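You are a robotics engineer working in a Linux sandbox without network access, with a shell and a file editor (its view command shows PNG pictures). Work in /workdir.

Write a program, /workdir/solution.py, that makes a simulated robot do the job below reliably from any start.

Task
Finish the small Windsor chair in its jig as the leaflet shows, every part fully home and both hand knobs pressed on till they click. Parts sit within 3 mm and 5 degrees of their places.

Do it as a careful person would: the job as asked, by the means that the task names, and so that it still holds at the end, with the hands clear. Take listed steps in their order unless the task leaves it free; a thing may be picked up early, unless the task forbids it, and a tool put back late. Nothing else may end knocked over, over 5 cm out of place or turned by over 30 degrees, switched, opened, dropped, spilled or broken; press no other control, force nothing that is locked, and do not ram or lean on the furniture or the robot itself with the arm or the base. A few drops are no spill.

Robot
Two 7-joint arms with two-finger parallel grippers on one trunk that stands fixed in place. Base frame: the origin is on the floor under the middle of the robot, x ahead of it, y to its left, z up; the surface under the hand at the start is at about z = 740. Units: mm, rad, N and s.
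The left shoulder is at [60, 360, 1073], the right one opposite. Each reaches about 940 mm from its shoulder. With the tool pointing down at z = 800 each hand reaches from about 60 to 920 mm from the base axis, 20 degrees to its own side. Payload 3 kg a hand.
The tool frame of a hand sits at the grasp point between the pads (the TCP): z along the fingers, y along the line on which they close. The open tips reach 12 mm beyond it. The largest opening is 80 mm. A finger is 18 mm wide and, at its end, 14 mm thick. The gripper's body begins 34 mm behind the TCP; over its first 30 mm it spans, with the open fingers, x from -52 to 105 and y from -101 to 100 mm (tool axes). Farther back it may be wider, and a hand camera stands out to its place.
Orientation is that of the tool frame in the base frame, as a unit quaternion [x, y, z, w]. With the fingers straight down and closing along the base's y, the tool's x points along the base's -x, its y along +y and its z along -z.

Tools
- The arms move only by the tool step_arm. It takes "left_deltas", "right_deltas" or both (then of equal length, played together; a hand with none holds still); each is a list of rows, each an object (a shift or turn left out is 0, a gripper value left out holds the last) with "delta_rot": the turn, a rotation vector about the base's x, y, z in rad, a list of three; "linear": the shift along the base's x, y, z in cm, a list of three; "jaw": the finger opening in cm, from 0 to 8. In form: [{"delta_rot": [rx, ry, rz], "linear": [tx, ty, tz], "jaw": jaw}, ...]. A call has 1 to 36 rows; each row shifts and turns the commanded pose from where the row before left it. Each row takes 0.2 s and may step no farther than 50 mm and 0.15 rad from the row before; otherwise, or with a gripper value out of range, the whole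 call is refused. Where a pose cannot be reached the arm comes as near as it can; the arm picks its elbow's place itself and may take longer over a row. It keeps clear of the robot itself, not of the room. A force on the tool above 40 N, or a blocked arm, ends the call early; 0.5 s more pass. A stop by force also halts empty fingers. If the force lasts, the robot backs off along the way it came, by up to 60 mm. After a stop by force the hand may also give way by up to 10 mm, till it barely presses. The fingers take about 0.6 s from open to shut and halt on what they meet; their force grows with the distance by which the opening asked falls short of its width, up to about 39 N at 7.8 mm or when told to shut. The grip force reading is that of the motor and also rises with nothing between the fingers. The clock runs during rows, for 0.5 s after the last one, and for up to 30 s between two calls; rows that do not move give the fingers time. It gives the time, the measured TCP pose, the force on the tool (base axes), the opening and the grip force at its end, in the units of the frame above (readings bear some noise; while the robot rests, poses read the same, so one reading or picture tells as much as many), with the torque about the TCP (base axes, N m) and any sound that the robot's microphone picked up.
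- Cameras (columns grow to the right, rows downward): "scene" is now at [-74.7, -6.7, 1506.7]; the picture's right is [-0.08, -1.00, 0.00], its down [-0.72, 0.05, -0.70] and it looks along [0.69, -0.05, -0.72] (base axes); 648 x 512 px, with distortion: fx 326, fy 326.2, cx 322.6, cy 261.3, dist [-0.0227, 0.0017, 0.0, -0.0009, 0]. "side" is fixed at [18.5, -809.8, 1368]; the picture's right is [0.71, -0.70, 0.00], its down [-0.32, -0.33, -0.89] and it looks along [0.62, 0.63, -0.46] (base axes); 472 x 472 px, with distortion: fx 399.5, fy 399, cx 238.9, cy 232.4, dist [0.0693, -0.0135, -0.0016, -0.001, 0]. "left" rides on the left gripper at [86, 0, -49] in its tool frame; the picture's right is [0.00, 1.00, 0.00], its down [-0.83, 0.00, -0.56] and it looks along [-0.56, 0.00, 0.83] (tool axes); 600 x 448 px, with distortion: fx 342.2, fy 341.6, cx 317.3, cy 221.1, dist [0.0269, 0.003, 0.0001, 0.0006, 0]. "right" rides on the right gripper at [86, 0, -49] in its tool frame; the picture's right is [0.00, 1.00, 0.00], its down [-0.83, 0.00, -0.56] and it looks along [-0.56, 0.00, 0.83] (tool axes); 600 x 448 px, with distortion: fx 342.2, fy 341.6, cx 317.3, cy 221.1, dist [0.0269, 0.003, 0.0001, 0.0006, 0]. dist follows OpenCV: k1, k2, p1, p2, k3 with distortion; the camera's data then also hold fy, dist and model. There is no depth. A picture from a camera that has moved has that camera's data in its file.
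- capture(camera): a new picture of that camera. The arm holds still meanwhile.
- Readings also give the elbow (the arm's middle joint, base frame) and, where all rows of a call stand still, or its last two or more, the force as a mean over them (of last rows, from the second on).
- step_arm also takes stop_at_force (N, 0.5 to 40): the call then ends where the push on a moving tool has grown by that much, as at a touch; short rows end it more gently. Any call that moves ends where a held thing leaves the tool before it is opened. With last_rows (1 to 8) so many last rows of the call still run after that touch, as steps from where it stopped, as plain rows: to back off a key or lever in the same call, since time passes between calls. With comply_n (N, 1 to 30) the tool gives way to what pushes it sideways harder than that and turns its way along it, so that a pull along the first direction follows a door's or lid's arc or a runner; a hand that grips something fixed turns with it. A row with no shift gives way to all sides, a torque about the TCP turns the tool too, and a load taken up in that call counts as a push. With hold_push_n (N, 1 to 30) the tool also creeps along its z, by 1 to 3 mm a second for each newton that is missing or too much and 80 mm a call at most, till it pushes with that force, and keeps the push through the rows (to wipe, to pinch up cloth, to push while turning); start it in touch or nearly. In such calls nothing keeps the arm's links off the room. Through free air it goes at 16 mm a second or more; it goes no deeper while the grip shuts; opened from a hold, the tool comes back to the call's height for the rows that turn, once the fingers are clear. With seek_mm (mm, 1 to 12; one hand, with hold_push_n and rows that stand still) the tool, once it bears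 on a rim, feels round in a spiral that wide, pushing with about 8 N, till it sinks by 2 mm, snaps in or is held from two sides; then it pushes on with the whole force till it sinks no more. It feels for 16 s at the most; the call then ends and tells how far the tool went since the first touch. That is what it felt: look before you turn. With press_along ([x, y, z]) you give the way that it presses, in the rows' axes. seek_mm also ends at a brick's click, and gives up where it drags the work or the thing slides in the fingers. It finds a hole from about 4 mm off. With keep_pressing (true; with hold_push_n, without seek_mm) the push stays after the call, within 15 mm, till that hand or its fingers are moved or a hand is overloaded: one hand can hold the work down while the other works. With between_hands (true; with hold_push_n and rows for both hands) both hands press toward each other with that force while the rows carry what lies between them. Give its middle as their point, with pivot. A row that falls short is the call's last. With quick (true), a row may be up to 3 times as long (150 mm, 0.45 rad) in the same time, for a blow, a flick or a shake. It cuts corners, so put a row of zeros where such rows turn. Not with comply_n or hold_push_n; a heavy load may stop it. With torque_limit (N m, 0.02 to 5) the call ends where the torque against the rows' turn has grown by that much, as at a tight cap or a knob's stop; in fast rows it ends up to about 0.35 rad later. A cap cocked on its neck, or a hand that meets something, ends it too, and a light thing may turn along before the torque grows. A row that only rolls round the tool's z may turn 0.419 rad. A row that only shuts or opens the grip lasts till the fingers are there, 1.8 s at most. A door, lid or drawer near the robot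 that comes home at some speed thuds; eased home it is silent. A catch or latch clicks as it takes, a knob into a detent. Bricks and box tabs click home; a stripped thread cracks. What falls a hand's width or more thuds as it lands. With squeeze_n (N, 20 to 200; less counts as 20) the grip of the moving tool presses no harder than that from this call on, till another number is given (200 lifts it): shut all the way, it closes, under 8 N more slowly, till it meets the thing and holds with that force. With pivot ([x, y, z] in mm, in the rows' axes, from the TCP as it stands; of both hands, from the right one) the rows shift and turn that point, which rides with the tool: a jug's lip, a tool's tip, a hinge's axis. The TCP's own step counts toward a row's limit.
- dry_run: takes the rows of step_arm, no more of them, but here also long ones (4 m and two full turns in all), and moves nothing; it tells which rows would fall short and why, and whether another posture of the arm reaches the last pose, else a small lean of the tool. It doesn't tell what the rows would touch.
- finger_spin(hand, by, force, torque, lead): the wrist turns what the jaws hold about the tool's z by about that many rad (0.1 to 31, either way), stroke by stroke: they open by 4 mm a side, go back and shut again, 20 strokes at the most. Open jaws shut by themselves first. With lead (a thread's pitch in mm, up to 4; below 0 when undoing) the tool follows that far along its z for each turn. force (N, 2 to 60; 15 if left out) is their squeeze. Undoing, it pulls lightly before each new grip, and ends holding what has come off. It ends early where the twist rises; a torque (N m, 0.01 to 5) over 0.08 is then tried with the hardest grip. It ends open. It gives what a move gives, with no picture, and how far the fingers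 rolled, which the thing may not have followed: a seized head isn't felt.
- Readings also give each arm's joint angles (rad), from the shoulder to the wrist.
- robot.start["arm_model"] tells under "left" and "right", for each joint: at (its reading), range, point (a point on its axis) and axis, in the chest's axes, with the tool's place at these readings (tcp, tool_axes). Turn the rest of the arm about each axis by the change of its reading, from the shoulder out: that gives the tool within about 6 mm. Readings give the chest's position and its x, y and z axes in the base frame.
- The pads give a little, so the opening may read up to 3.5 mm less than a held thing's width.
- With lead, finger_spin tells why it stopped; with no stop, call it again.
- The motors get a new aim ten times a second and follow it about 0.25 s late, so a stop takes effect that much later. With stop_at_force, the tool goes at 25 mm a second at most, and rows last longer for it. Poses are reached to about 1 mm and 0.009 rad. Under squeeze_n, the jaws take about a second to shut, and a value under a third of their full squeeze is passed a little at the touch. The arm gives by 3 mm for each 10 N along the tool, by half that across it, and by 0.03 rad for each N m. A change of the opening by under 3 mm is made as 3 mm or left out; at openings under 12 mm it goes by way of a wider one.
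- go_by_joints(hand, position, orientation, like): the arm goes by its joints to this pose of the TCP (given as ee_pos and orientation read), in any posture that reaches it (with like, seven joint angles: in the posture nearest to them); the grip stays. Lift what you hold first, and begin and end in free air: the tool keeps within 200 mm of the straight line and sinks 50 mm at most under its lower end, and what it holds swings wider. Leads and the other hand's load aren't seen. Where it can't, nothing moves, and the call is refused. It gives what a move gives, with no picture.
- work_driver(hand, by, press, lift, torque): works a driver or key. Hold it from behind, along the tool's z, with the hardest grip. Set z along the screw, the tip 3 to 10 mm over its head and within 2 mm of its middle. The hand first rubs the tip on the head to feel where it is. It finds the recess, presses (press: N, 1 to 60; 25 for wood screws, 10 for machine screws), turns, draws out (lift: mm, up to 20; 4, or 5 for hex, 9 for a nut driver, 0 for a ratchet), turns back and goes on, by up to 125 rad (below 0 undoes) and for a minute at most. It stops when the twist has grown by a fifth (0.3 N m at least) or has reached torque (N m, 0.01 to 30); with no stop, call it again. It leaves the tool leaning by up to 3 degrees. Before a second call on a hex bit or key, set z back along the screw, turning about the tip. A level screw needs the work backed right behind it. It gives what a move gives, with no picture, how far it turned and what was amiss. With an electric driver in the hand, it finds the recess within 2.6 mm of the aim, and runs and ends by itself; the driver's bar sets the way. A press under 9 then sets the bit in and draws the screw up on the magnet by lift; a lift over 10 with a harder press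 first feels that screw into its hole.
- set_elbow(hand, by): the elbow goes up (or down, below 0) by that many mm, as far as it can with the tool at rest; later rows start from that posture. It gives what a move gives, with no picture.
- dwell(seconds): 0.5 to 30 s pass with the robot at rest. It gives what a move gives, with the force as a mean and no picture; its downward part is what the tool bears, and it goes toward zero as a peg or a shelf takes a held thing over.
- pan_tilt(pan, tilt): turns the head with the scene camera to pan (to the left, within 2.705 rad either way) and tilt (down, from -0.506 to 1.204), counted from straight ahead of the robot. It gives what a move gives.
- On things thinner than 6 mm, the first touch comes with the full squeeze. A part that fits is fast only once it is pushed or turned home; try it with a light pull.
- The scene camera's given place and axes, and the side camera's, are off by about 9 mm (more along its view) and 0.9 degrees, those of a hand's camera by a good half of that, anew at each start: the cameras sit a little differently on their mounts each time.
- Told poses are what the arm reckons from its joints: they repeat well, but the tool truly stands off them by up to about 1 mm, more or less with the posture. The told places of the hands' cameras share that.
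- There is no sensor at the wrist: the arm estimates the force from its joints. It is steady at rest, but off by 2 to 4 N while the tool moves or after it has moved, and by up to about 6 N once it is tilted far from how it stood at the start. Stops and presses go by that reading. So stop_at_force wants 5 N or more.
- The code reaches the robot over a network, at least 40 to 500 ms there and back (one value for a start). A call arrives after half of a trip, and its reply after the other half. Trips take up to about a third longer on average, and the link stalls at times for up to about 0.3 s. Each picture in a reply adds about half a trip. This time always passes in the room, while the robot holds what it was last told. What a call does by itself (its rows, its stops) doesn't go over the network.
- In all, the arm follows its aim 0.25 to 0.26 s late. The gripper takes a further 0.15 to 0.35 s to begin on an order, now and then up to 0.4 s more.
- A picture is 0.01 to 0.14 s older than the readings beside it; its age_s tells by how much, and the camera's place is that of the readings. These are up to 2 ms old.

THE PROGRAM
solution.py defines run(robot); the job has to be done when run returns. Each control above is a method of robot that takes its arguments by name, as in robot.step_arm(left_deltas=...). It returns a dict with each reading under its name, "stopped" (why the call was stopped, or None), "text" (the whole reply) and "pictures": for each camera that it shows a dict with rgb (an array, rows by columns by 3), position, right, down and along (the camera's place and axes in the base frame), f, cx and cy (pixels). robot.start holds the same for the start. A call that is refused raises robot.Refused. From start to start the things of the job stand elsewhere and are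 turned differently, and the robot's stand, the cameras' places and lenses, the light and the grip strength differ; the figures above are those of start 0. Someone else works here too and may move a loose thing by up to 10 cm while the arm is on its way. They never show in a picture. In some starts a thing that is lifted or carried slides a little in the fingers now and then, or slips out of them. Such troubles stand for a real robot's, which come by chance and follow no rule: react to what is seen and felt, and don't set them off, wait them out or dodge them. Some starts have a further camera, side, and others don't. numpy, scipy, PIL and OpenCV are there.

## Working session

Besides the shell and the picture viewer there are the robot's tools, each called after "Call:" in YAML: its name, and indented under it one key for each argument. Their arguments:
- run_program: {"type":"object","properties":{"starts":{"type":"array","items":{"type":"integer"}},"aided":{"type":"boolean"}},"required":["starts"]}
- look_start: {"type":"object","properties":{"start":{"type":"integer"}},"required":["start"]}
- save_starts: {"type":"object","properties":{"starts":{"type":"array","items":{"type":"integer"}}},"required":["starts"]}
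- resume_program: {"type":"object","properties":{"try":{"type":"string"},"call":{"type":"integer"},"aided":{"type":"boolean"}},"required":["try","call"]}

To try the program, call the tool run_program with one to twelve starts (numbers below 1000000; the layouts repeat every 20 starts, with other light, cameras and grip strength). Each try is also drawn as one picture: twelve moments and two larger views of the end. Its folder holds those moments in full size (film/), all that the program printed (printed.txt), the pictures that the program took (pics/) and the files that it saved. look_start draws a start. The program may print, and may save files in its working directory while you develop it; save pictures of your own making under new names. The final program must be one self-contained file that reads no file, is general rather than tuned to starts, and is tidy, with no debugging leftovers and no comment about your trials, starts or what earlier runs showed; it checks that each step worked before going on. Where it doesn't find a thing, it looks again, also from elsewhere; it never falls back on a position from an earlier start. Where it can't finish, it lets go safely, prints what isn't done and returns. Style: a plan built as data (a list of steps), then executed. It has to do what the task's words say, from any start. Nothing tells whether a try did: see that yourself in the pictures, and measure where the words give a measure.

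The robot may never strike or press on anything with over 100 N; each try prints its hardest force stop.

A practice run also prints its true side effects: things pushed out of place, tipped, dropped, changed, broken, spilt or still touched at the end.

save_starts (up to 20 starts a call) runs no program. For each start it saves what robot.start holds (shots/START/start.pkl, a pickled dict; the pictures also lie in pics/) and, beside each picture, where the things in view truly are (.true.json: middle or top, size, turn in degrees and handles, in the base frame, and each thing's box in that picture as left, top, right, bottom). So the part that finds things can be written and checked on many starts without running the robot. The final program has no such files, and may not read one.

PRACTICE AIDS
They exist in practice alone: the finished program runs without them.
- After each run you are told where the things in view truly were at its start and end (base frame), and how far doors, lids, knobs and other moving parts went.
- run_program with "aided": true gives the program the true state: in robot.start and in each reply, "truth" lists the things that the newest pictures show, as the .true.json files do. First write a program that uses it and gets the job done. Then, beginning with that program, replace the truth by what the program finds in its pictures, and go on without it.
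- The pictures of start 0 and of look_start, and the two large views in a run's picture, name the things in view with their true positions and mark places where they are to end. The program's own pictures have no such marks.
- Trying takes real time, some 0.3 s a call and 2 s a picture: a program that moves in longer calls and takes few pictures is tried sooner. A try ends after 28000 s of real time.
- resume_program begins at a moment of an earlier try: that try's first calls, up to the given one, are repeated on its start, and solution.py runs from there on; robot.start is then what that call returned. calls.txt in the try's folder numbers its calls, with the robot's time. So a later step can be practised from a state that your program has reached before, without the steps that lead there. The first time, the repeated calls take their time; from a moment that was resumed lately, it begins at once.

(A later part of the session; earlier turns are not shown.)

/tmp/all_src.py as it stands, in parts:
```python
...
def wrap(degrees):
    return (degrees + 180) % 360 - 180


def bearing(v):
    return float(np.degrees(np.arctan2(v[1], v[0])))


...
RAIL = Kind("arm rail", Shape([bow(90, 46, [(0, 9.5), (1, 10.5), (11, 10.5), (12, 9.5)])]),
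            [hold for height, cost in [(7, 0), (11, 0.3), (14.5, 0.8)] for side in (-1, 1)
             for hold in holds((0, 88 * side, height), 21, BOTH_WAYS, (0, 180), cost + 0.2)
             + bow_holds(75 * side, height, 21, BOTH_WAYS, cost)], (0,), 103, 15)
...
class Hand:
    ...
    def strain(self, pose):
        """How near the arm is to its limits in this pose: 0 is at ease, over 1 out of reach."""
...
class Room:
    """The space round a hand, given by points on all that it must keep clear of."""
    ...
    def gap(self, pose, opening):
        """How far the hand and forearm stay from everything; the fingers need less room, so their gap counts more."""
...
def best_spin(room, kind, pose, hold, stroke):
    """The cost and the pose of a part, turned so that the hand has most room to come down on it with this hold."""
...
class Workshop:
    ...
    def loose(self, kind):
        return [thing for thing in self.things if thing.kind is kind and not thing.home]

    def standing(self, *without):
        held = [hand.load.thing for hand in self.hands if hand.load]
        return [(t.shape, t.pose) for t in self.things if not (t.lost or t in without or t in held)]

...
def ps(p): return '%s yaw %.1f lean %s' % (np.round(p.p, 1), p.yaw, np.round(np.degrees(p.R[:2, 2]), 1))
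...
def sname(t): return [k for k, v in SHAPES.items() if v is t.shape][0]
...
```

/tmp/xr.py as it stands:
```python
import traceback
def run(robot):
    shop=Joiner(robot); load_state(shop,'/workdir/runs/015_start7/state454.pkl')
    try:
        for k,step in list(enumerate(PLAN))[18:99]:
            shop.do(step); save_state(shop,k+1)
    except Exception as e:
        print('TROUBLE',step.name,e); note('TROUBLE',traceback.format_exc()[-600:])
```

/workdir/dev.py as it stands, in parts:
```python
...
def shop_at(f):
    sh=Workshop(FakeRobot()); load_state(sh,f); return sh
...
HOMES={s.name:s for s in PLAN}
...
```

```bash
cd /workdir; ls runs/022_start126/state*; cat > t.py <<'E'
from dev import *
sh=shop_at(sorted(glob.glob('runs/022_start126/state*'))[-2])
for t in sh.things:
    if not t.home: print(sname(t),ps(t.pose))
rail=sh.loose(RAIL)[0]; home=HOMES['arm rail 1 of 1'].home
for h in sh.hands:
    room=Room(h,sh.standing(rail)); print(h.side,h.shoulder)
    for hold in RAIL.holds:
        a=best_spin(room,RAIL,home,hold,103)[0]; b=best_spin(room,RAIL,rail.pose,hold,0)[0]
        if a<np.inf or b<np.inf:
            T=rail.pose*hold.tool; G=home*hold.tool
            print(np.round(hold.tool.p),round(wrap(bearing(hold.tool.R[:,1])-90)),'tilt',round(np.degrees(np.arcsin(-hold.tool.R[2,0]))),'put %.1f take %.1f'%(a,b),'strain %.1f %.1f'%(h.strain(G),h.strain(T)),'gap',round(room.gap(G,33)),round(room.gap(T,33))) if (a<np.inf and h.side=='right') or (a<np.inf and b<np.inf) else None
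    print(sum(best_spin(room,RAIL,home,hold,103)[0]<np.inf for hold in RAIL.holds),sum(best_spin(room,RAIL,rail.pose,hold,0)[0]<np.inf for hold in RAIL.holds))
E
python3 t.py; awk '/== long spindle 3/,/STATE/' runs/022_start124/log.txt | grep -v -E "anchor|elbow" | cut -c1-180 | head -24
```

```text
runs/022_start126/state088.pkl
runs/022_start126/state129.pkl
runs/022_start126/state164.pkl
runs/022_start126/state196.pkl
runs/022_start126/state228.pkl
runs/022_start126/state266.pkl
runs/022_start126/state299.pkl
runs/022_start126/state331.pkl
runs/022_start126/state363.pkl
runs/022_start126/state389.pkl
runs/022_start126/state419.pkl
runs/022_start126/state447.pkl
runs/022_start126/state481.pkl
runs/022_start126/state514.pkl
runs/022_start126/state545.pkl
runs/022_start126/state579.pkl
SEAT [0. 0. 0.] yaw 0.0 lean [0. 0.]
JIG [0. 0. 0.] yaw 0.0 lean [0. 0.]
RAIL [ 106.6 -329.5 -130.4] yaw 97.0 lean [1.9 2.7]
CREST [-195.8 -311.  -135. ] yaw 10.6 lean [ 0. -0.]
BLOCK [-140.2  290.3 -135. ] yaw 170.4 lean [-0. -0.]
RACK [  57.3  277.2 -135. ] yaw -24.8 lean [-0. -0.]
POST [  26.3  341.1 -129. ] yaw -22.0 lean [-0. -0.]
LEAFLET [ 257.5 -147.5 -135. ] yaw -5.0 lean [0. 0.]
OTHER_KIT [ -54.6 -525.1 -135. ] yaw -0.2 lean [-0.  0.]
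REST [   6.  -280.7 -135. ] yaw -0.2 lean [0. 0.]
KNOB [-191.3 -278.3 -135. ] yaw 0.0 lean [0. 0.]
KNOB [-166.4  -68.6 -135. ] yaw 0.0 lean [0. 0.]
left [-602.21  509.4   199.01]
24 0
right [-601.87 -210.97  198.47]
[  0. -88.   7.] 0 tilt -15 put 1.5 take inf strain 0.0 1.3 gap 10 -8
[  0. -88.   7.] 0 tilt 0 put 0.0 take inf strain 0.0 1.5 gap 20 -4
[  0. -88.   7.] 0 tilt 15 put 0.4 take inf strain 0.0 1.7 gap 15 -7
[  0. -88.   7.] 0 tilt 30 put 1.0 take inf strain 0.0 2.1 gap 12 -10
[  0. -88.   7.] -180 tilt -30 put 3.0 take inf strain 0.1 2.1 gap 12 -10
[  0. -88.   7.] -180 tilt -15 put 2.7 take inf strain 0.1 1.7 gap 13 -7
[  0. -88.   7.] -180 tilt 0 put 2.7 take inf strain 0.1 1.5 gap 13 -4
[  0. -88.   7.] -180 tilt 15 put 3.5 take inf strain 0.1 1.3 gap 10 -8
[ 39. -85.   7.] -165 tilt 0 put 6.7 take inf strain 0.6 1.3 gap 5 -8
[ 39. -85.   7.] 15 tilt 15 put 2.5 take inf strain 0.0 1.7 gap 8 -12
[ 39. -85.   7.] 15 tilt 30 put 0.0 take inf strain 0.0 2.2 gap 20 -14
[ 0. 88.  7.] 0 tilt -15 put 2.0 take inf strain 0.0 0.0 gap 11 0
[ 0. 88.  7.] 0 tilt 0 put 0.0 take inf strain 0.0 0.0 gap 30 0
[ 0. 88.  7.] 0 tilt 15 put 0.0 take inf strain 0.0 0.0 gap 36 0
[ 0. 88.  7.] 0 tilt 30 put 0.0 take inf strain 0.0 0.0 gap 34 0
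[ 0. 88.  7.] -180 tilt -30 put 1.7 take inf strain 0.0 0.0 gap 18 0
[ 0. 88.  7.] -180 tilt -15 put 2.4 take inf strain 0.0 0.0 gap 13 0
[ 0. 88.  7.] -180 tilt 0 put 2.4 take inf strain 0.0 0.0 gap 13 0
[ 0. 88.  7.] -180 tilt 15 put 3.6 take inf strain 0.0 0.0 gap 11 0
[39. 85.  7.] -15 tilt 15 put 2.7 take inf strain 0.0 0.0 gap 7 0
[39. 85.  7.] -15 tilt 30 put 0.1 take inf strain 0.0 0.0 gap 22 0
[  0. -88.  11.] 0 tilt -15 put 1.2 take inf strain 0.0 1.3 gap 11 0
[  0. -88.  11.] 0 tilt 0 put 0.0 take inf strain 0.0 1.4 gap 24 0
[  0. -88.  11.] 0 tilt 15 put 0.0 take inf strain 0.0 1.7 gap 19 0
[  0. -88.  11.] 0 tilt 30 put 0.4 take inf strain 0.0 2.1 gap 15 0
[  0. -88.  11.] -180 tilt -30 put 2.3 take inf strain 0.1 2.1 gap 15 0
[  0. -88.  11.] -180 tilt -15 put 2.7 take inf strain 0.1 1.7 gap 13 0
[  0. -88.  11.] -180 tilt 0 put 2.7 take inf strain 0.1 1.4 gap 13 0
[  0. -88.  11.] -180 tilt 15 put 3.2 take inf strain 0.1 1.3 gap 11 0
[ 39. -85.  11.] -165 tilt 0 put 6.7 take inf strain 0.6 1.2 gap 5 0
[ 39. -85.  11.] 15 tilt 15 put 2.5 take inf strain 0.0 1.7 gap 8 -2
[ 39. -85.  11.] 15 tilt 30 put 0.0 take inf strain 0.0 2.2 gap 22 -4
[ 0. 88. 11.] 0 tilt -15 put 1.8 take inf strain 0.0 0.0 gap 12 0
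[ 0. 88. 11.] 0 tilt 0 put 0.0 take inf strain 0.0 0.0 gap 34 0
[ 0. 88. 11.] 0 tilt 15 put 0.0 take inf strain 0.0 0.0 gap 36 0
[ 0. 88. 11.] 0 tilt 30 put 0.0 take inf strain 0.0 0.0 gap 36 0
[ 0. 88. 11.] -180 tilt -30 put 1.7 take inf strain 0.0 0.0 gap 19 0
[ 0. 88. 11.] -180 tilt -15 put 2.4 take inf strain 0.0 0.0 gap 13 0
[ 0. 88. 11.] -180 tilt 0 put 2.4 take inf strain 0.0 0.0 gap 13 0
[ 0. 88. 11.] -180 tilt 15 put 3.4 take inf strain 0.0 0.0 gap 12 0
[39. 85. 11.] -15 tilt 15 put 2.7 take inf strain 0.0 0.0 gap 7 0
[39. 85. 11.] -15 tilt 30 put 0.1 take inf strain 0.0 0.0 gap 23 0
[  0. -88.  14.] 0 tilt -15 put 0.8 take inf strain 0.0 1.3 gap 13 0
[  0. -88.  14.] 0 tilt 0 put 0.0 take inf strain 0.0 1.4 gap 28 0
[  0. -88.  14.] 0 tilt 15 put 0.0 take inf strain 0.0 1.7 gap 23 0
[  0. -88.  14.] 0 tilt 30 put 0.1 take inf strain 0.0 2.0 gap 18 0
[  0. -88.  14.] -180 tilt -30 put 2.0 take inf strain 0.1 2.0 gap 18 0
[  0. -88.  14.] -180 tilt -15 put 2.7 take inf strain 0.1 1.7 gap 13 0
[  0. -88.  14.] -180 tilt 0 put 2.7 take inf strain 0.1 1.4 gap 13 0
[  0. -88.  14.] -180 tilt 15 put 2.8 take inf strain 0.1 1.3 gap 13 0
[ 39. -85.  14.] -165 tilt 0 put 6.7 take inf strain 0.6 1.2 gap 5 0
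[ 39. -85.  14.] 15 tilt 15 put 2.5 take inf strain 0.0 1.7 gap 7 0
[ 39. -85.  14.] 15 tilt 30 put 0.0 take inf strain 0.0 2.2 gap 23 0
[ 0. 88. 14.] 0 tilt -15 put 1.6 take inf strain 0.0 0.0 gap 13 0
[ 0. 88. 14.] 0 tilt 0 put 0.0 take inf strain 0.0 0.0 gap 37 2
[ 0. 88. 14.] 0 tilt 15 put 0.0 take inf strain 0.0 0.0 gap 38 0
[ 0. 88. 14.] 0 tilt 30 put 0.0 take inf strain 0.0 0.0 gap 39 0
[ 0. 88. 14.] -180 tilt -30 put 1.6 take inf strain 0.0 0.0 gap 20 0
[ 0. 88. 14.] -180 tilt -15 put 2.4 take inf strain 0.0 0.0 gap 13 0
[ 0. 88. 14.] -180 tilt 0 put 2.4 take inf strain 0.0 0.0 gap 13 2
[ 0. 88. 14.] -180 tilt 15 put 3.2 take inf strain 0.0 0.0 gap 13 0
[39. 85. 14.] -15 tilt 15 put 2.7 take inf strain 0.0 0.0 gap 7 0
[39. 85. 14.] -15 tilt 30 put 0.1 take inf strain 0.0 0.0 gap 23 0
63 0
[310 376s cpu38] == long spindle 3 of 5 left cost 2.88 tilt 50 [  0.   0. 158.] az -10 -60
[316 382s cpu38] before grip 0.99 [ 5.33 -0.6  -0.21] p316
[316 382s cpu38] RETRY long spindle 3 of 5 the long spindle isn't where it was
[326 394s cpu39] seek [(0.67, [35, 311, -135], 2), (0.47, [35, 295, -135], 2), (0.44, [36, 279, -135], 2)]
[332 401s cpu41] inspect long spindle 0.98 [  89.8  313.3 -129. ] yaw 13.5 lean [-0.  0.] [ 0.66 -0.69 -0.  ] ['p329', 'p332']
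[332 401s cpu41] inspect long spindle 0.99 [  88.3  358.2 -129. ] yaw 14.7 lean [ 0. -0.] [ 1.16 -0.59 -0.  ] ['p329', 'p332']
[332 401s cpu41] inspect long spindle 0.99 [  86.9  403.  -129. ] yaw -2.0 lean [ 0. -0.] [ 0.64 -0.87  0.  ] ['p329', 'p332']
[332 401s cpu41] inspect short spindle 0.98 [  37.   244.3 -129. ] yaw -7.3 lean [-0.  0.] [ 0.68 -0.61  0.  ] ['p329', 'p332']
[332 401s cpu41] inspect short spindle 0.99 [  35.6  289.2 -129. ] yaw -2.3 lean [-0.  0.] [ 0.73 -0.57  0.  ] ['p329', 'p332']
[332 401s cpu41] inspect short spindle 0.98 [  34.2  334.1 -129. ] yaw 0.2 lean [-0.  0.] [ 0.67 -0.65  0.  ] ['p329', 'p332']
[332 401s cpu41] inspect short spindle 0.93 [  32.8  379.  -129. ] yaw -5.9 lean [-0.  0.] [ 0.3  -0.86  0.  ] ['p329', 'p332']
[332 401s cpu41] inspect arm post 0.98 [ -18.5  265.1 -129. ] yaw 3.4 lean [-0.  0.] [ 0.98 -0.46  0.  ] ['p329', 'p332']
[332 401s cpu41] inspect arm post 0.99 [ -21.2  355.  -129. ] yaw -1.7 lean [0. 0.] [ 1.2  -0.27  0.  ] ['p329', 'p332']
[332 401s cpu42] == long spindle 3 of 5 left cost 2.91 tilt 50 [  0.   0. 158.] az -12 -60
[340 411s cpu42] before grip 0.98 [ 5.33 -0.67 -0.46] p340
[340 411s cpu42] RETRY long spindle 3 of 5 the long spindle isn't where it was
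[349 421s cpu43] seek [(0.66, [35, 312, -135], 2), (0.46, [36, 290, -135], 2), (0.45, [34, 348, -135], 2)]
[355 429s cpu45] inspect long spindle 0.99 [  90.   313.2 -129. ] yaw 11.1 lean [-0. -0.] [ 0.22 -0.24 -0.  ] ['p352', 'p355']
[355 429s cpu45] inspect long spindle 1.00 [  88.6  358.1 -129. ] yaw 31.8 lean [ 0. -0.] [ 0.2  -0.22 -0.  ] ['p352', 'p355']
[355 429s cpu45] inspect long spindle 0.99 [  87.3  402.9 -129. ] yaw 1.0 lean [ 0. -0.] [ 0.1  -0.16 -0.  ] ['p352', 'p355']
[355 429s cpu45] inspect short spindle 0.99 [  37.1  244.2 -129. ] yaw -13.6 lean [-0.  0.] [ 0.27 -0.37  0.  ] ['p352', 'p355']
[355 429s cpu45] inspect short spindle 0.99 [  35.9  289.  -129. ] yaw -1.8 lean [-0.  0.] [ 0.32 -0.41  0.  ] ['p352', 'p355']
[355 429s cpu45] inspect short spindle 1.00 [  34.4  333.9 -129. ] yaw 1.6 lean [-0.  0.] [ 0.07 -0.41  0.  ] ['p352', 'p355']
[355 429s cpu45] inspect short spindle 0.95 [  33.1  378.9 -129. ] yaw -6.1 lean [-0.  0.] [ 0.09 -0.38  0.  ] ['p352', 'p355']
```

```bash
cd /workdir && ls && wc -l src/*.py && cat mk.sh res.sh x6.py
```

```text
ba0.pkl
ba0.py
base.py
chairs.pkl
dev.py
last.sh
m1.py
m2.py
m3.py
m4.py
m5.py
mk.sh
mont.py
pics
res.sh
runs
shots
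solution.py
src
src_017
src_019
src_old
start0
stats.py
t.py
t1.py
tr.py
v
vis.py
x1.py
x2.py
x3.py
x4.py
x5.py
x6.py
x7.py
xs.py
  178 src/a_geom.py
  121 src/b_kit.py
  232 src/c_vision.py
  279 src/d_arm.py
   28 src/e_cal.py
  178 src/f_plan.py
  249 src/g_shop.py
  309 src/h_job.py
   52 src/z_dbg.py
 1626 total
#!/bin/bash
cat /workdir/src/[a-y]_*.py /workdir/src/z_dbg.py $1 > /workdir/solution.py
#!/bin/bash
# res.sh <run dir> <steps done> : builds a solution that resumes from that state; prints the call number
n=$(grep "STATE $2\$" runs/$1/log.txt | tail -1 | sed 's/\[\([0-9]*\) .*/\1/')
f=$(printf "/workdir/runs/$1/state%03d.pkl" $n)
cat > /tmp/xr.py <<F
import traceback
def run(robot):
    shop=DBG['shop']=Joiner(robot); load_state(shop,'$f')
    try:
        for k,step in list(enumerate(PLAN))[$2:${3:-99}]:
            shop.do(step); save_state(shop,k+1)
    except Exception as e:
        print('TROUBLE',step.name,e); note('TROUBLE',traceback.format_exc()[-600:])
F
./mk.sh /tmp/xr.py; echo call $n
import traceback
def run(robot):
    shop=DBG['shop']=Joiner(robot); step=None
    try:
        shop.survey(); save_state(shop,0)
        for k,step in enumerate(PLAN):
            shop.do(step); save_state(shop,k+1)
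        for h in (shop.worker,shop.other(shop.worker)): shop.park(h)
        print('DONE')
    except Exception as e:
        print('TROUBLE',step and step.name,e); note('TROUBLE',traceback.format_exc()[-900:]); save_state(shop,99)
```

```bash
cd /workdir && cat src/a_geom.py src/b_kit.py
```

```text
"""Finishes the small Windsor chair in its jig, in the order that the leaflet shows."""
import copy
import heapq
from dataclasses import dataclass
from functools import cache, cached_property
from itertools import islice, product

import cv2
import numpy as np
from scipy import fft, ndimage
from scipy.optimize import least_squares
from scipy.spatial import cKDTree
from scipy.spatial.transform import Rotation

X, Y, Z = np.eye(3)


# ---------------------------------------------------------------- poses

def unit(v):
    v = np.asarray(v, float)
    return v / np.maximum(np.linalg.norm(v, axis=-1, keepdims=True), 1e-12)


def turn(rotvec):
    return Rotation.from_rotvec(rotvec).as_matrix()


def about(axis, degrees):
    return turn(np.asarray(axis, float) * np.radians(degrees))


def either_way(*amounts):
    return [0] + [sign * amount for amount in amounts for sign in (1, -1)]


def wrap(degrees):
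    return (degrees + 180) % 360 - 180


def bearing(v):
    return float(np.degrees(np.arctan2(v[1], v[0])))


def angle_between(a, b):
    return float(np.degrees(np.arccos(np.clip(unit(a) @ unit(b), -1, 1))))


def swing(a, b):
    """The smallest turn that takes direction a to direction b."""
    axis = np.cross(a, b)
    return about(unit(axis) if np.linalg.norm(axis) > 1e-9 else X, angle_between(a, b))


class Pose:
    """A place p (mm) and axes R; pose(points) maps points out of that frame."""

    def __init__(self, p=(0, 0, 0), R=np.eye(3)):
        self.p, self.R = np.array(p, float), np.array(R, float)

    def __call__(self, points):
        return np.asarray(points, float) @ self.R.T + self.p

    def __mul__(self, other):
        return Pose(self(other.p), self.R @ other.R)

    def inverse(self):
        return Pose(-self.p @ self.R, self.R.T)

    def local(self, points):
        return (np.asarray(points, float) - self.p) @ self.R

    def shifted(self, by):
        return Pose(self.p + by, self.R)

    def nudged(self, d):
        return Pose(self.p + d[:3], turn(d[3:]) @ self.R)

    def to(self, other):
        """Shift and rotation vector that lead to the other pose."""
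        return np.r_[other.p - self.p, Rotation.from_matrix(other.R @ self.R.T).as_rotvec()]

    def near(self, other, mm):
        """Whether the other pose is within so many mm, a turn counting as at 200 mm from its axis."""
        return np.linalg.norm(self.to(other) * (1, 1, 1, 200, 200, 200)) < mm

    @property
    def yaw(self):
        return bearing(self.R[:, 0])

    @property
    def lean(self):
        return angle_between(self.R[:, 2], Z)


def level(x, y, z, yaw=0.0):
    return Pose((x, y, z), about(Z, yaw))


def hand_axes(azimuth, tilt=0.0):
    """Fingers down, then tipped toward the azimuth by tilt; the camera trails behind."""
    return about(Z, azimuth) @ about(Y, -tilt) @ np.diag([-1.0, 1.0, -1.0])


# ---------------------------------------------------------------- shapes

class Solid:
    """A closed surface of stacked rings: bottom to top, each counter-clockwise."""

    def __init__(self, rings):
        v = self.rings = np.asarray(rings, float)
        beside = np.roll(v, -1, 1)
        self.quads = np.stack([v[:-1], beside[:-1], beside[1:], v[1:]], 2)
        self.normals = unit(np.cross(beside[1:] - v[:-1], v[1:] - beside[:-1]))
        self.middles = self.quads.mean(2)

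    def contour(self, eye):
        """Ends of the edges between faces turned to and from the eye, with the face in front on their left."""
        front = ((eye - self.middles) * self.normals).sum(-1) > 0
        beside = np.roll(front, -1, 1)
        above = np.vstack([front[1:], front[-1:]])
        q = self.quads
        pairs = [q[front & ~beside][:, [1, 2]], q[~front & beside][:, [2, 1]],
                 q[front & ~above][:, [2, 3]], q[~front & above][:, [3, 2]]]
        return np.concatenate(pairs), q[front]

    def cloud(self, spacing=6.0):
        """Points spread over the surface."""
        points = []
        for a, b, c, d in self.quads.reshape(-1, 4, 3):
            nu = int(max(np.linalg.norm(b - a), np.linalg.norm(c - d)) / spacing) + 2
            nv = int(max(np.linalg.norm(d - a), np.linalg.norm(c - b)) / spacing) + 2
            points.append(np.linspace(np.linspace(a, b, nu), np.linspace(d, c, nu), nv).reshape(-1, 3))
        points = np.concatenate(points)
        return points[np.unique(np.round(points / (0.6 * spacing)), axis=0, return_index=True)[1]]


def heading(degrees):
    a = np.radians(degrees)
    return np.stack([np.cos(a), np.sin(a), np.zeros_like(a)], -1)


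def lathe(profile, at=(0, 0, 0), sides=24):
    """A turned part from (height, radius) pairs."""
    profile = [(profile[0][0], 0)] + list(profile) + [(profile[-1][0], 0)]
    ring = heading(np.arange(sides) * 360 / sides)
    return Solid([ring * r + h * Z + at for h, r in profile])


def rod(foot, top, radius):
    ring = radius * heading(np.arange(0.0, 360, 30))
    return Solid([0 * ring + foot, ring + foot, ring + top, 0 * ring + top])


def slab(profile, at=(0, 0, 0)):
    """A four-sided part from (height, half size in x, half size in y)."""
    profile = [(profile[0][0], 0, 0)] + list(profile) + [(profile[-1][0], 0, 0)]
    corners = np.array([[1, -1, 0], [1, 1, 0], [-1, 1, 0], [-1, -1, 0]])
    return Solid([corners * (a, b, 0) + h * Z + at for h, a, b in profile])


def box(x, y, z):
    """A block that spans these ranges."""
    return slab([(h, (x[1] - x[0]) / 2, (y[1] - y[0]) / 2) for h in z], (np.mean(x), np.mean(y), 0))


def bow(span, arms, profile):
    """A rail bent round the seat's back, with straight arms and round ends, from (height, half width) pairs."""
    angles = np.linspace(-span, span, int(span / 2.5) + 1)
    line = list(BOW_CENTRE + BOW_RADIUS * heading(angles))
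    if arms:
        line = [line[0] - arms * X] + line + [line[-1] - arms * X]
        angles = np.r_[-span, angles, span]
    cap = np.array([45, 90, 135])
    line = np.array(line + line[-1:] * 3 + line[::-1] + line[:1] * 3)
    out = heading(np.r_[angles, span + cap, angles[::-1] + 180, 180 - span + cap])
    profile = [(profile[0][0], 0)] + list(profile) + [(profile[-1][0], 0)]
    return Solid([line + out * w + h * Z for h, w in profile])


# ---------------------------------------------------------------- the kit
# The seat's frame lies in its top, midway between the legs; x points to the back of the chair.

BOW_CENTRE, BOW_RADIUS = np.array([16.0, 0, 0]), 88.0
BENCH = -135.0
LEG_ENDS = np.array([[42, -36, 0], [42, 36, 0], [-42, -52, 0], [-42, 52, 0]], float)
FEET = np.array([[97, -76, -125], [97, 76, -125], [-72, -95, -125], [-72, 95, -125]], float)
LONG_HOLES = BOW_CENTRE + BOW_RADIUS * heading(np.array([-40.0, -20, 0, 20, 40]))
SHORT_HOLES = BOW_CENTRE + BOW_RADIUS * heading(np.array([-63.0, 63, -86, 86]))
POST_HOLES = np.array([[-20, -88, 0], [-20, 88, 0]], float)

PALE, CHERRY, WALNUT, LEG_END, WHITE = (1.3, 0, -1), (1.5, -0.5, -1), (1, -0.7, -0.6), (0.3, -1, 0), (1, 1, 1)


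@dataclass(eq=False)
class Shape:
    """Solids in the thing's own frame, and the mix of red, green and blue that is stronger on it than around it."""
    solids: list
    tint: tuple = PALE
    spacing: float = 6.0

    @cached_property
    def points(self):
        return np.concatenate([s.cloud(self.spacing) for s in self.solids])

    @cached_property
    def plain(self):
        """The same shape, to be seen against any background."""
        return Shape(self.solids, None, self.spacing)

    def stencil(self, ring, height):
        """One level outline of each solid, for a thing that stands at this height."""
        return [(s.rings[ring] + height * Z, self.tint) for s in self.solids]


def seat_outline():
    half = list(BOW_CENTRE + 105 * heading(np.arange(0.0, 81, 10)))
    half += [(-53, 111, 0), (-69, 106, 0), (-79, 91, 0), (-84, 45, 0)]
    half = np.array(half, float)
    return np.vstack([half, half[:0:-1] * (1, -1, 1)])


SEAT = Shape([Solid([seat_outline() * s + h * Z for h, s in [(-24, 0), (-24, 1), (0, 1), (0, 0)]])])
DISCS = Shape([lathe([(-0.01, 9.5), (0, 9.5)], at, 48) for at in LEG_ENDS], LEG_END)
JIG = Shape([box((-97, 125), (-122, 122), (BENCH, BENCH + 10))]
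            + [rod(foot, end + 0.2 * (foot - end), 12) for foot, end in zip(FEET, LEG_ENDS)], spacing=10)
RACK = Shape([box((-75, 75), (-109, 109), (0, 18))], WALNUT, 9)
BLOCK = Shape([box((-17.5, 17.5), (-85, 85), (0, 16))])
REST = Shape([box((-6, 6), (-105, 105), (0, 10)), box((6, 134), (-6, 6), (0, 10))], WALNUT)
LEAFLET = Shape([Solid([box((x, 150), (-225, 225), (h, h)).rings[k]
                        for k, x, h in [(0, 0, 0), (1, 0, 0), (2, 90, 275), (3, 90, 275)]])], WHITE, 16)
OTHER_KIT = Shape([box((-80, 80), (-62, 62), (0, 20)), box((-62, 62), (-42, 42), (20, 190))], WALNUT, 12)
UNEXPLORED = Shape([box((-200, 190), (-500, 450), (50, 60)), box((190, 300), (-500, 300), (125, 135))], spacing=20)


@dataclass(eq=False)
class Hold:
    """A way to grip a part: the tool's pose in the part's frame, the width there, and how much worse it is than the best."""
    tool: Pose
    width: float
    cost: float


def holds(point, width, tilts, azimuths=(0,), cost=0.0):
    return [Hold(Pose(point, hand_axes(a, t)), width, cost + (t / 45) ** 2) for a in azimuths for t in tilts]


def bow_holds(angle, height, width, tilts, cost):
    point = BOW_CENTRE + BOW_RADIUS * heading(float(angle)) + height * Z
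    return holds(point, width, tilts, (angle - 90, angle + 90), cost)


@dataclass(eq=False)
class Kind:
    """A kind of part: how it looks, how it may be gripped, the turns about its z that leave it the same,
    how far it travels from first meeting the chair till it is home, the push that takes it there,
    and how high over the chair it is lined up."""
    name: str
    shape: Shape
    holds: list
    spins: tuple
    stroke: int
    push: float
    hover: float = 26.0

    @property
    def entered(self):
        """A part that stands less proud than this is surely in its hole."""
        return self.stroke - 6


ROUND, LEANS, BOTH_WAYS = tuple(range(0, 360, 10)), (-15, 0, 10, 20, 30, 40, 50, 60), (-30, -15, 0, 15, 30)
SPINDLE_BODY = [(0, 3.1), (1.2, 3.95), (18, 3.95), (38, 6.1), (52, 5.9), (74, 5.2), (74, 3.55)]
POST_BODY = [(0, 4), (1.2, 4.9), (20, 4.9), (20, 6), (22.5, 7.9), (26.5, 6.4), (33, 9), (42.5, 9.1), (59, 6),
             (66, 8.7), (74, 8.7), (74, 4.4), (92, 4.4), (95, 2.6)]

WEDGE = Kind("wedge", Shape([slab([(0, 0.9, 7), (29, 2.5, 7)])], (-1, -0.5, 0)),
             holds(29 * Z, 14, (0,)) + holds(30 * Z, 14, (-20, -10, 10, 20), cost=0.3) + holds(31 * Z, 14, (-30, 30), cost=0.6),
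             (0, 180), 12, 15, hover=14)
LONG = Kind("long spindle", Shape([lathe(SPINDLE_BODY + [(172, 3.55), (178, 1.2)])]),
            holds(158 * Z, 7.2, LEANS), ROUND, 18, 15)
SHORT = Kind("short spindle", Shape([lathe(SPINDLE_BODY + [(80, 3.5), (85.5, 1.2)])]),
             holds(62 * Z, 12, LEANS), ROUND, 18, 15)
POST = Kind("arm post", Shape([lathe(POST_BODY)], CHERRY), holds(68 * Z, 17.2, LEANS), ROUND, 18, 15)
RAIL = Kind("arm rail", Shape([bow(90, 46, [(0, 9.5), (1, 10.5), (11, 10.5), (12, 9.5)])]),
            [hold for height, cost in [(7, 0), (11, 0.3), (14.5, 0.8)] for side in (-1, 1)
             for hold in holds((0, 88 * side, height), 21, BOTH_WAYS, (0, 180), cost + 0.2)
             + bow_holds(75 * side, height, 21, BOTH_WAYS, cost)], (0,), 103, 15)
KNOB = Kind("hand knob", Shape([lathe([(0, 9.1), (2, 10.5), (10.8, 10.5), (12.5, 9.55), (15, 8), (16.9, 4)])], WALNUT),
            holds(14 * Z, 21, (0,)) + holds(15.5 * Z, 21, (-15, 15), cost=1) + holds(17 * Z, 21, (30,), cost=3),
            ROUND, 9, 18, hover=16)
CREST = Kind("crest rail", Shape([bow(53.8, 0, [(0, 8), (1, 9), (28.5, 9), (30, 7.5)])]),
             [hold for angle in (-36, -24, -12, 0, 12, 24, 36)
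              for hold in bow_holds(angle, 18, 18, BOTH_WAYS, (angle / 25) ** 2)], (0,), 15, 18)

IN_RACK = ([(LONG, level(55, y, 6)) for y in (-90, -45, 0, 45, 90)]
           + [(SHORT, level(0, y, 6)) for y in (-67.5, -22.5, 22.5, 67.5)]
           + [(POST, level(-55, y, 6)) for y in (-45, 45)])
IN_BLOCK = [(WEDGE, level(0, y, 5)) for y in (-60, -20, 20, 60)]
```

```bash
cd /workdir && cat src/h_job.py
```

```text
# ---------------------------------------------------------------- the job

FIRMEST = 28
DOWN = {"press_along": [0, 0, -1]}
# How far a part may have slid down between the fingers, in ranges that are tried one by one.
SLIDES = [(0, -1, 1), range(2, 7), range(7, 12), range(12, 18), range(18, 26), range(-2, -8, -1)]


@dataclass
class Step:
    name: str
    kind: Kind
    home: Pose


def steps(kind, places, height):
    return [Step(kind.name + f" {k + 1} of {len(places)}" * (len(places) > 0), kind, Pose(place + height * Z))
            for k, place in enumerate(places)]


PLAN = (steps(WEDGE, LEG_ENDS, -12) + steps(LONG, LONG_HOLES, -18) + steps(SHORT, SHORT_HOLES, -18)
        + steps(POST, POST_HOLES, -18) + steps(RAIL, [0 * Z], 56) + steps(KNOB, POST_HOLES, 68)
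        + steps(CREST, [0 * Z], 145))


def in_fingers(kind, tool, expected, views):
    """Where a held part is, given that it may have slid or tipped between the pads, and how well that shows."""
    frame = Pose(tool.p, about(Z, bearing(tool.R[:, 1]) - 90))
    inside = frame.inverse() * expected
    freedom = (2, 1.5, 1.5, 0.02, 0.02, 1e-5 if kind.spins is ROUND else 0.03)
    found = []
    for drops in SLIDES:
        guesses = [(0.002 * ahead ** 2 + 0.008 * abs(tip), frame * Pose((ahead, 0, -drop), about(Y, tip)) * inside)
                   for drop, ahead, tip in product(drops, either_way(1, 2, 3, 4), either_way(0.7, 1.5, 2.5, 4, 6, 8))]
        found.append(fit(kind.shape.plain, likeliest(kind.shape, guesses, views), views, freedom, 4, frame))
    return max(found, key=lambda f: f[1] - min(0.04, 0.01 * abs(f[0].p[2] - expected.p[2])))


class Joiner(Workshop):
    """Takes the parts one by one and sets them in."""

    worker = backdrop = None

    # ------------------------------------------------------------ taking a part

    def choose(self, step):
        """Picks the part and the grasp for a step, once that part has been seen from close by."""
        for thing in self.loose(step.kind):
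            if thing.lost:
                self.refind(thing)
        while True:
            grasp = plan_grasp({(hand, thing): Room(hand, self.standing(thing))
                                for hand in self.hands for thing in self.loose(step.kind)}, step.home)
            thing = grasp.thing
            self.make_way(grasp.hand)
            if thing.measured:
                return grasp
            self.inspect(grasp.hand, [t for t in self.things if t.holder is thing.holder] if thing.holder else [thing])
            if not thing.measured:
                raise Lost(thing)

    def make_way(self, hand):
        """Sends the other hand aside if it was the one at work till now."""
        if self.worker is self.other(hand):
            self.park(self.worker)
        self.worker = hand

    def still_there(self, grasp):
        """Looks at the part under the fingers; gives how far it stands from where it was measured."""
        view = self.look(grasp.hand)
        seen, share = fit(grasp.thing.shape, grasp.start, self.bare([view], grasp.thing), (3, 3, 1, 0.003, 0.003, 0.01), 8)
        off = seen.p - grasp.start.p
        note("before grip", share, off, view.tag)  #D
        return off if share > 0.45 and np.linalg.norm(off) < 5 else None

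    def come_down(self, grasp, tool):
        """Brings the open fingers down round the part and shuts them; tells what went wrong, if anything."""
        hand, thing, hold = grasp.hand, grasp.thing, grasp.hold
        over = tool.p + (grasp.start(thing.shape.points)[:, 2].max() - tool.p[2] + 18) * Z
        hand.shift(over - hand.pose.p)
        hand.settle(over, within=0.6)
        if hand.shift(tool.p - hand.pose.p, 5, stop_at_force=8)["stopped"] and hand.pose.p[2] > tool.p[2] + 3:
            return "can't be got between the fingers"
        if not thing.holder and self.still_there(grasp) is None:
            return "isn't where it was"
        hand.grip(0)
        st(hand, "gripped")  #D
        if not hold.width - 4 < hand.opening < hold.width + 2:
            hand.grip(hold.width + 14)
            return "wasn't gripped"

    def take(self, grasp):
        hand, thing, hold = grasp.hand, grasp.thing, grasp.hold
        above = (grasp.start * hold.tool).shifted(rise(thing.kind, grasp.start, hold) * Z)
        self.travel(hand, above, jaw=hold.width + 14)
        self.backdrop = self.look(self.other(hand)) if self.post_watcher(grasp) else None
        off = self.still_there(grasp)
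        if off is None:
            raise Lost(thing)
        across = hand.pose.R[:, 1]
        grasp.start = grasp.start.shifted(across * (off @ across))
        tool = grasp.start * hold.tool
        self.clear_way(hand, tool)
        if mishap := self.come_down(grasp, tool):
            hand.shift((above.p[2] - hand.pose.p[2]) * Z, 20)
            raise Lost(thing, mishap)
        pose = hand.pose.inverse() * grasp.start
        hand.load = Load(thing, pose.shifted(-Y * pose(hold.tool.p)[1]), hand.opening)
        hand.clicked = False
        hand.shift(40 * Z, 10)
        st(hand, "lifted")  #D

    def clear_way(self, hand, goal):
        """Makes sure that the arm can go straight to a goal close by."""
        if not hand.reaches(goal):
            self.park(self.other(hand))
            if not hand.reaches(goal):
                hand.barred.append(goal)
                raise Blocked(f"the {hand.side} hand can't reach down there")

    # ------------------------------------------------------------ watching it

    def post_watcher(self, grasp):
        """Puts the other hand where it sees the part, over its place, from the side; tells whether it got there."""
        hand, watcher, kind = grasp.hand, self.other(grasp.hand), grasp.thing.kind
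        hover = grasp.goal.shifted((kind.stroke + kind.hover) * Z)
        tool = grasp.goal * grasp.hold.tool
        working = [shape for pose in (tool.shifted(height * Z) for height in np.linspace(0, kind.stroke + 70, 3))
                   for shape in [(hand_shape(45), pose)] + hand.posture_at(pose).balls]
        points = hover(kind.shape.points)
        targets = [points.mean(0) + share * np.ptp(points[:, 2]) * Z for share in (-0.45, -0.2, 0.1)]
        sight = Room(watcher, self.standing(grasp.thing) + [(hand_shape(round(grasp.hold.width)), hover * grasp.hold.tool)])
        facing = bearing(points.mean(0) - watcher.shoulder) - 45 * watcher.sign
        azimuth = min((hand.azimuth(tool) + aside for aside in (90, -90)), key=lambda a: abs(wrap(a - facing)))
        try:
            self.visit(watcher, (targets, azimuth, 22, 290, 0), sight, working, insist=False)
        except Blocked:
            return False
        return True

    def watcher_posted(self, hand):
        return self.backdrop and self.other(hand).pose.near(self.backdrop.hand, 1)

    def anchor(self, view, hidden_by):
        """Sets a view's camera right by the leg ends, where it shows them."""
        seat, share = fit(DISCS, Pose(), [view.behind(hidden_by, 4).behind([(t.shape, t.pose) for t in self.things if t.home])],
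                          (1, 1, 0.01, 1e-5, 1e-5, 1e-5), 3, Pose(0 * Z, view.pose.R))
        note("  anchor", share, seat.p, view.tag)  #D
        if share > 0.6 and np.linalg.norm(seat.p) < 2.5:
            view.pose = seat.inverse() * view.pose

    def watch(self, hand, thing):
        """Pictures of a thing on or over the chair from both hands, and of what has changed for the watching one."""
        views = [self.look(h) for h in (hand, self.other(hand))]
        for view in views:
            self.anchor(view, [(thing.shape, hand.pose * hand.load.pose if hand.load else thing.pose)])
        views = self.bare(views, thing)
        return views + [views[1].less(self.backdrop)] if self.watcher_posted(hand) else views

    def line_up(self, hand, hover):
        """Measures how the held part sits in the fingers and brings it exactly over its place."""
        thing = hand.load.thing
        for _ in range(4):
            views, expected = self.watch(hand, thing), hand.pose * hand.load.pose
            pose, share = in_fingers(thing.kind, hand.pose, expected, views)
            case("hand", thing, hand, expected, views, self.backdrop, pose)  #D
            note("in hand", share, ps(pose), "moved", expected.to(pose) * (1, 1, 1, 57, 57, 57), [round(support(thing.shape, pose, [v]), 2) for v in views])  #D
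            if share < 0.35:
                raise Trouble(f"the {thing.kind.name} can't be made out in the fingers")
            hand.load.pose = hand.pose.inverse() * pose
            if thing.kind.spins is ROUND:
                hover = Pose(hover.p, swing(pose.R[:, 2], Z) @ pose.R)
            off = pose.to(hover)
            if np.linalg.norm(off[3:]) > 0.008:
                hand.go(hover * hand.load.pose.inverse(), pace=15)
            hand.settle(hover.p, hand.load.pose.p)
            if np.linalg.norm(off[:2]) < 3 and abs(off[2]) < 5 and np.linalg.norm(off[3:]) < 0.04:
                return

    # ------------------------------------------------------------ setting it in

    def press_in(self, hand, goal, feel):
        """Lowers the held part into its place and pushes it home; tells whether it went in."""
        kind = hand.load.thing.kind

        def proud():
            return (hand.pose * hand.load.pose).p[2] - goal.p[2]

        def push(force, **options):
            rows = 6 if options else min(36, 6 + int(max(0, proud()) / 2.5))
            hand.play([{}] * rows, hold_push_n=force, **DOWN, **options)
            note("pushed", force, options, proud(), hand.force, hand.opening)  #D

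        way = proud() + 2
        self.clear_way(hand, hand.pose.shifted(-way * Z))
        hand.shift(-way * Z, way / 25, stop_at_force=8)
        note("lowered", proud(), hand.force)  #D
        if proud() > kind.entered:
            push(10)
        if proud() > kind.entered and feel:
            push(kind.push, seek_mm=4)
        if proud() > kind.entered and not hand.clicked:
            return False
        push(kind.push)
        if proud() > 2.5 and not hand.clicked:
            push(FIRMEST)
        return True

    def let_go(self, grasp, pose):
        hand, thing = grasp.hand, grasp.thing
        width, hand.load, thing.pose = hand.load.width, None, pose
        hand.grip(width + 10)
        hand.shift(rise(thing.kind, pose, grasp.hold) * Z, 20)

    def put(self, grasp):
        hand, kind = grasp.hand, grasp.thing.kind
        hover = grasp.goal.shifted((kind.stroke + kind.hover) * Z)
        self.travel(hand, hover * hand.load.pose.inverse())
        for attempt, aside in enumerate([0] + either_way(1.2, 2.4)):
            if not self.watcher_posted(hand):
                self.post_watcher(grasp)
            self.line_up(hand, hover.shifted(aside * heading(hand.azimuth(hand.pose))))
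            if self.press_in(hand, grasp.goal, attempt > 0 and kind in (LONG, SHORT, POST)):
                grasp.thing.holder = None
                return self.let_go(grasp, grasp.goal)
            hand.shift((hover.p[2] - (hand.pose * hand.load.pose).p[2]) * Z, 10)
        raise Trouble(f"the {kind.name} won't go in")

    def put_back(self, grasp):
        """Returns the held part to where it was taken from."""
        hand = grasp.hand
        self.travel(hand, (grasp.start * hand.load.pose.inverse()).shifted(40 * Z))
        hand.settle(grasp.start.p + 40 * Z, hand.load.pose.p)
        hand.shift(-42 * Z, 3, stop_at_force=10)
        if grasp.thing.holder and (hand.pose * hand.load.pose).p[2] > grasp.start.p[2] + 6:
            hand.play([{}] * 6, hold_push_n=8, seek_mm=4, **DOWN)
        self.let_go(grasp, grasp.start)
        grasp.thing.measured = False

    def press_with_tips(self, grasp):
        """Presses a knob down with the shut fingers."""
        hand = grasp.hand
        above, tip = hand.pose.p, np.array([9 * np.clip(-4 * hand.pose.R[2, 0], -1, 1), 0, 12])
        hand.grip(0)
        hand.settle(grasp.goal.p + 26 * Z, tip)
        hand.shift(-10 * Z, 1.5, stop_at_force=8)
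        for force in (18, FIRMEST):
            if not hand.clicked:
                hand.play([{}] * 8, hold_push_n=force, **DOWN)
                note("poked", force, hand.pose(tip), hand.force)  #D
        hand.shift(above - hand.pose.p, 20)
        hand.grip(grasp.hold.width + 10)

    def press_in_grip(self, grasp, proud):
        """Grips a part that stands proud again and pushes it on."""
        hand = grasp.hand
        tool = (grasp.goal * grasp.hold.tool).shifted(proud * Z)
        hand.shift((tool.p[2] - hand.pose.p[2]) * Z, 5, stop_at_force=8)
        hand.grip(0)
        hand.load = Load(grasp.thing, grasp.hold.tool.inverse(), hand.opening)
        hand.play([{}] * 24, hold_push_n=FIRMEST, **DOWN)
        self.let_go(grasp, grasp.goal)

    def see_home(self, grasp):
        """Checks in pictures that the part is home, and that a knob has clicked; presses it on if not."""
        hand, thing, kind = grasp.hand, grasp.thing, grasp.thing.kind
        for _ in range(4):
            views = self.watch(hand, thing)
            guess = likeliest(kind.shape, [(0.02 * (h > 1), grasp.goal.shifted((x, y, h))) for h, x, y
                                           in product(range(kind.stroke), either_way(1), either_way(1))], views)
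            pose, share = fit(kind.shape.plain, guess, views, (1.5, 1.5, 1.5, 0.01, 0.01, 0.01), 4)
            proud = pose.p[2] - grasp.goal.p[2]
            case("set", thing, hand, grasp.goal, views, self.backdrop, pose)  #D
            note("set", share, ps(pose), "off", pose.p - grasp.goal.p, [round(support(thing.shape, pose, [v]), 2) for v in views])  #D
            if share < 0.4:
                raise Lost(thing, "isn't in its place")
            if hand.clicked if kind is KNOB else proud < 2:
                thing.home = True
                return
            if kind is KNOB:
                self.press_with_tips(grasp)
            else:
                self.press_in_grip(grasp, proud)
        raise Trouble(f"the {kind.name} won't go fully home")

    def do(self, step):
        """Carries out one step, beginning it anew when something goes wrong."""
        for hand in self.hands:
            hand.barred.clear()
        for tries_left in range(5, -1, -1):
            grasp = None
            try:
                grasp = self.choose(step)
                tool = grasp.hold.tool  #D
                note("==", step.name, grasp.hand.side, "cost", grasp.cost, "tilt", round(angle_between(tool.R[:, 2], -Z)), tool.p, "az",  #D
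                     round(grasp.hand.azimuth(grasp.start * tool)), round(grasp.hand.azimuth(grasp.goal * tool)))  #D
                self.take(grasp)
                self.put(grasp)
                return self.see_home(grasp)
            except Trouble as trouble:
                print(f"{step.name}: {trouble}")
                note("RETRY", step.name, trouble)  #D
                if "slipped" in str(trouble): raise  #D
                if grasp and grasp.hand.load:
                    self.put_back(grasp)
                if not tries_left:
                    raise
```

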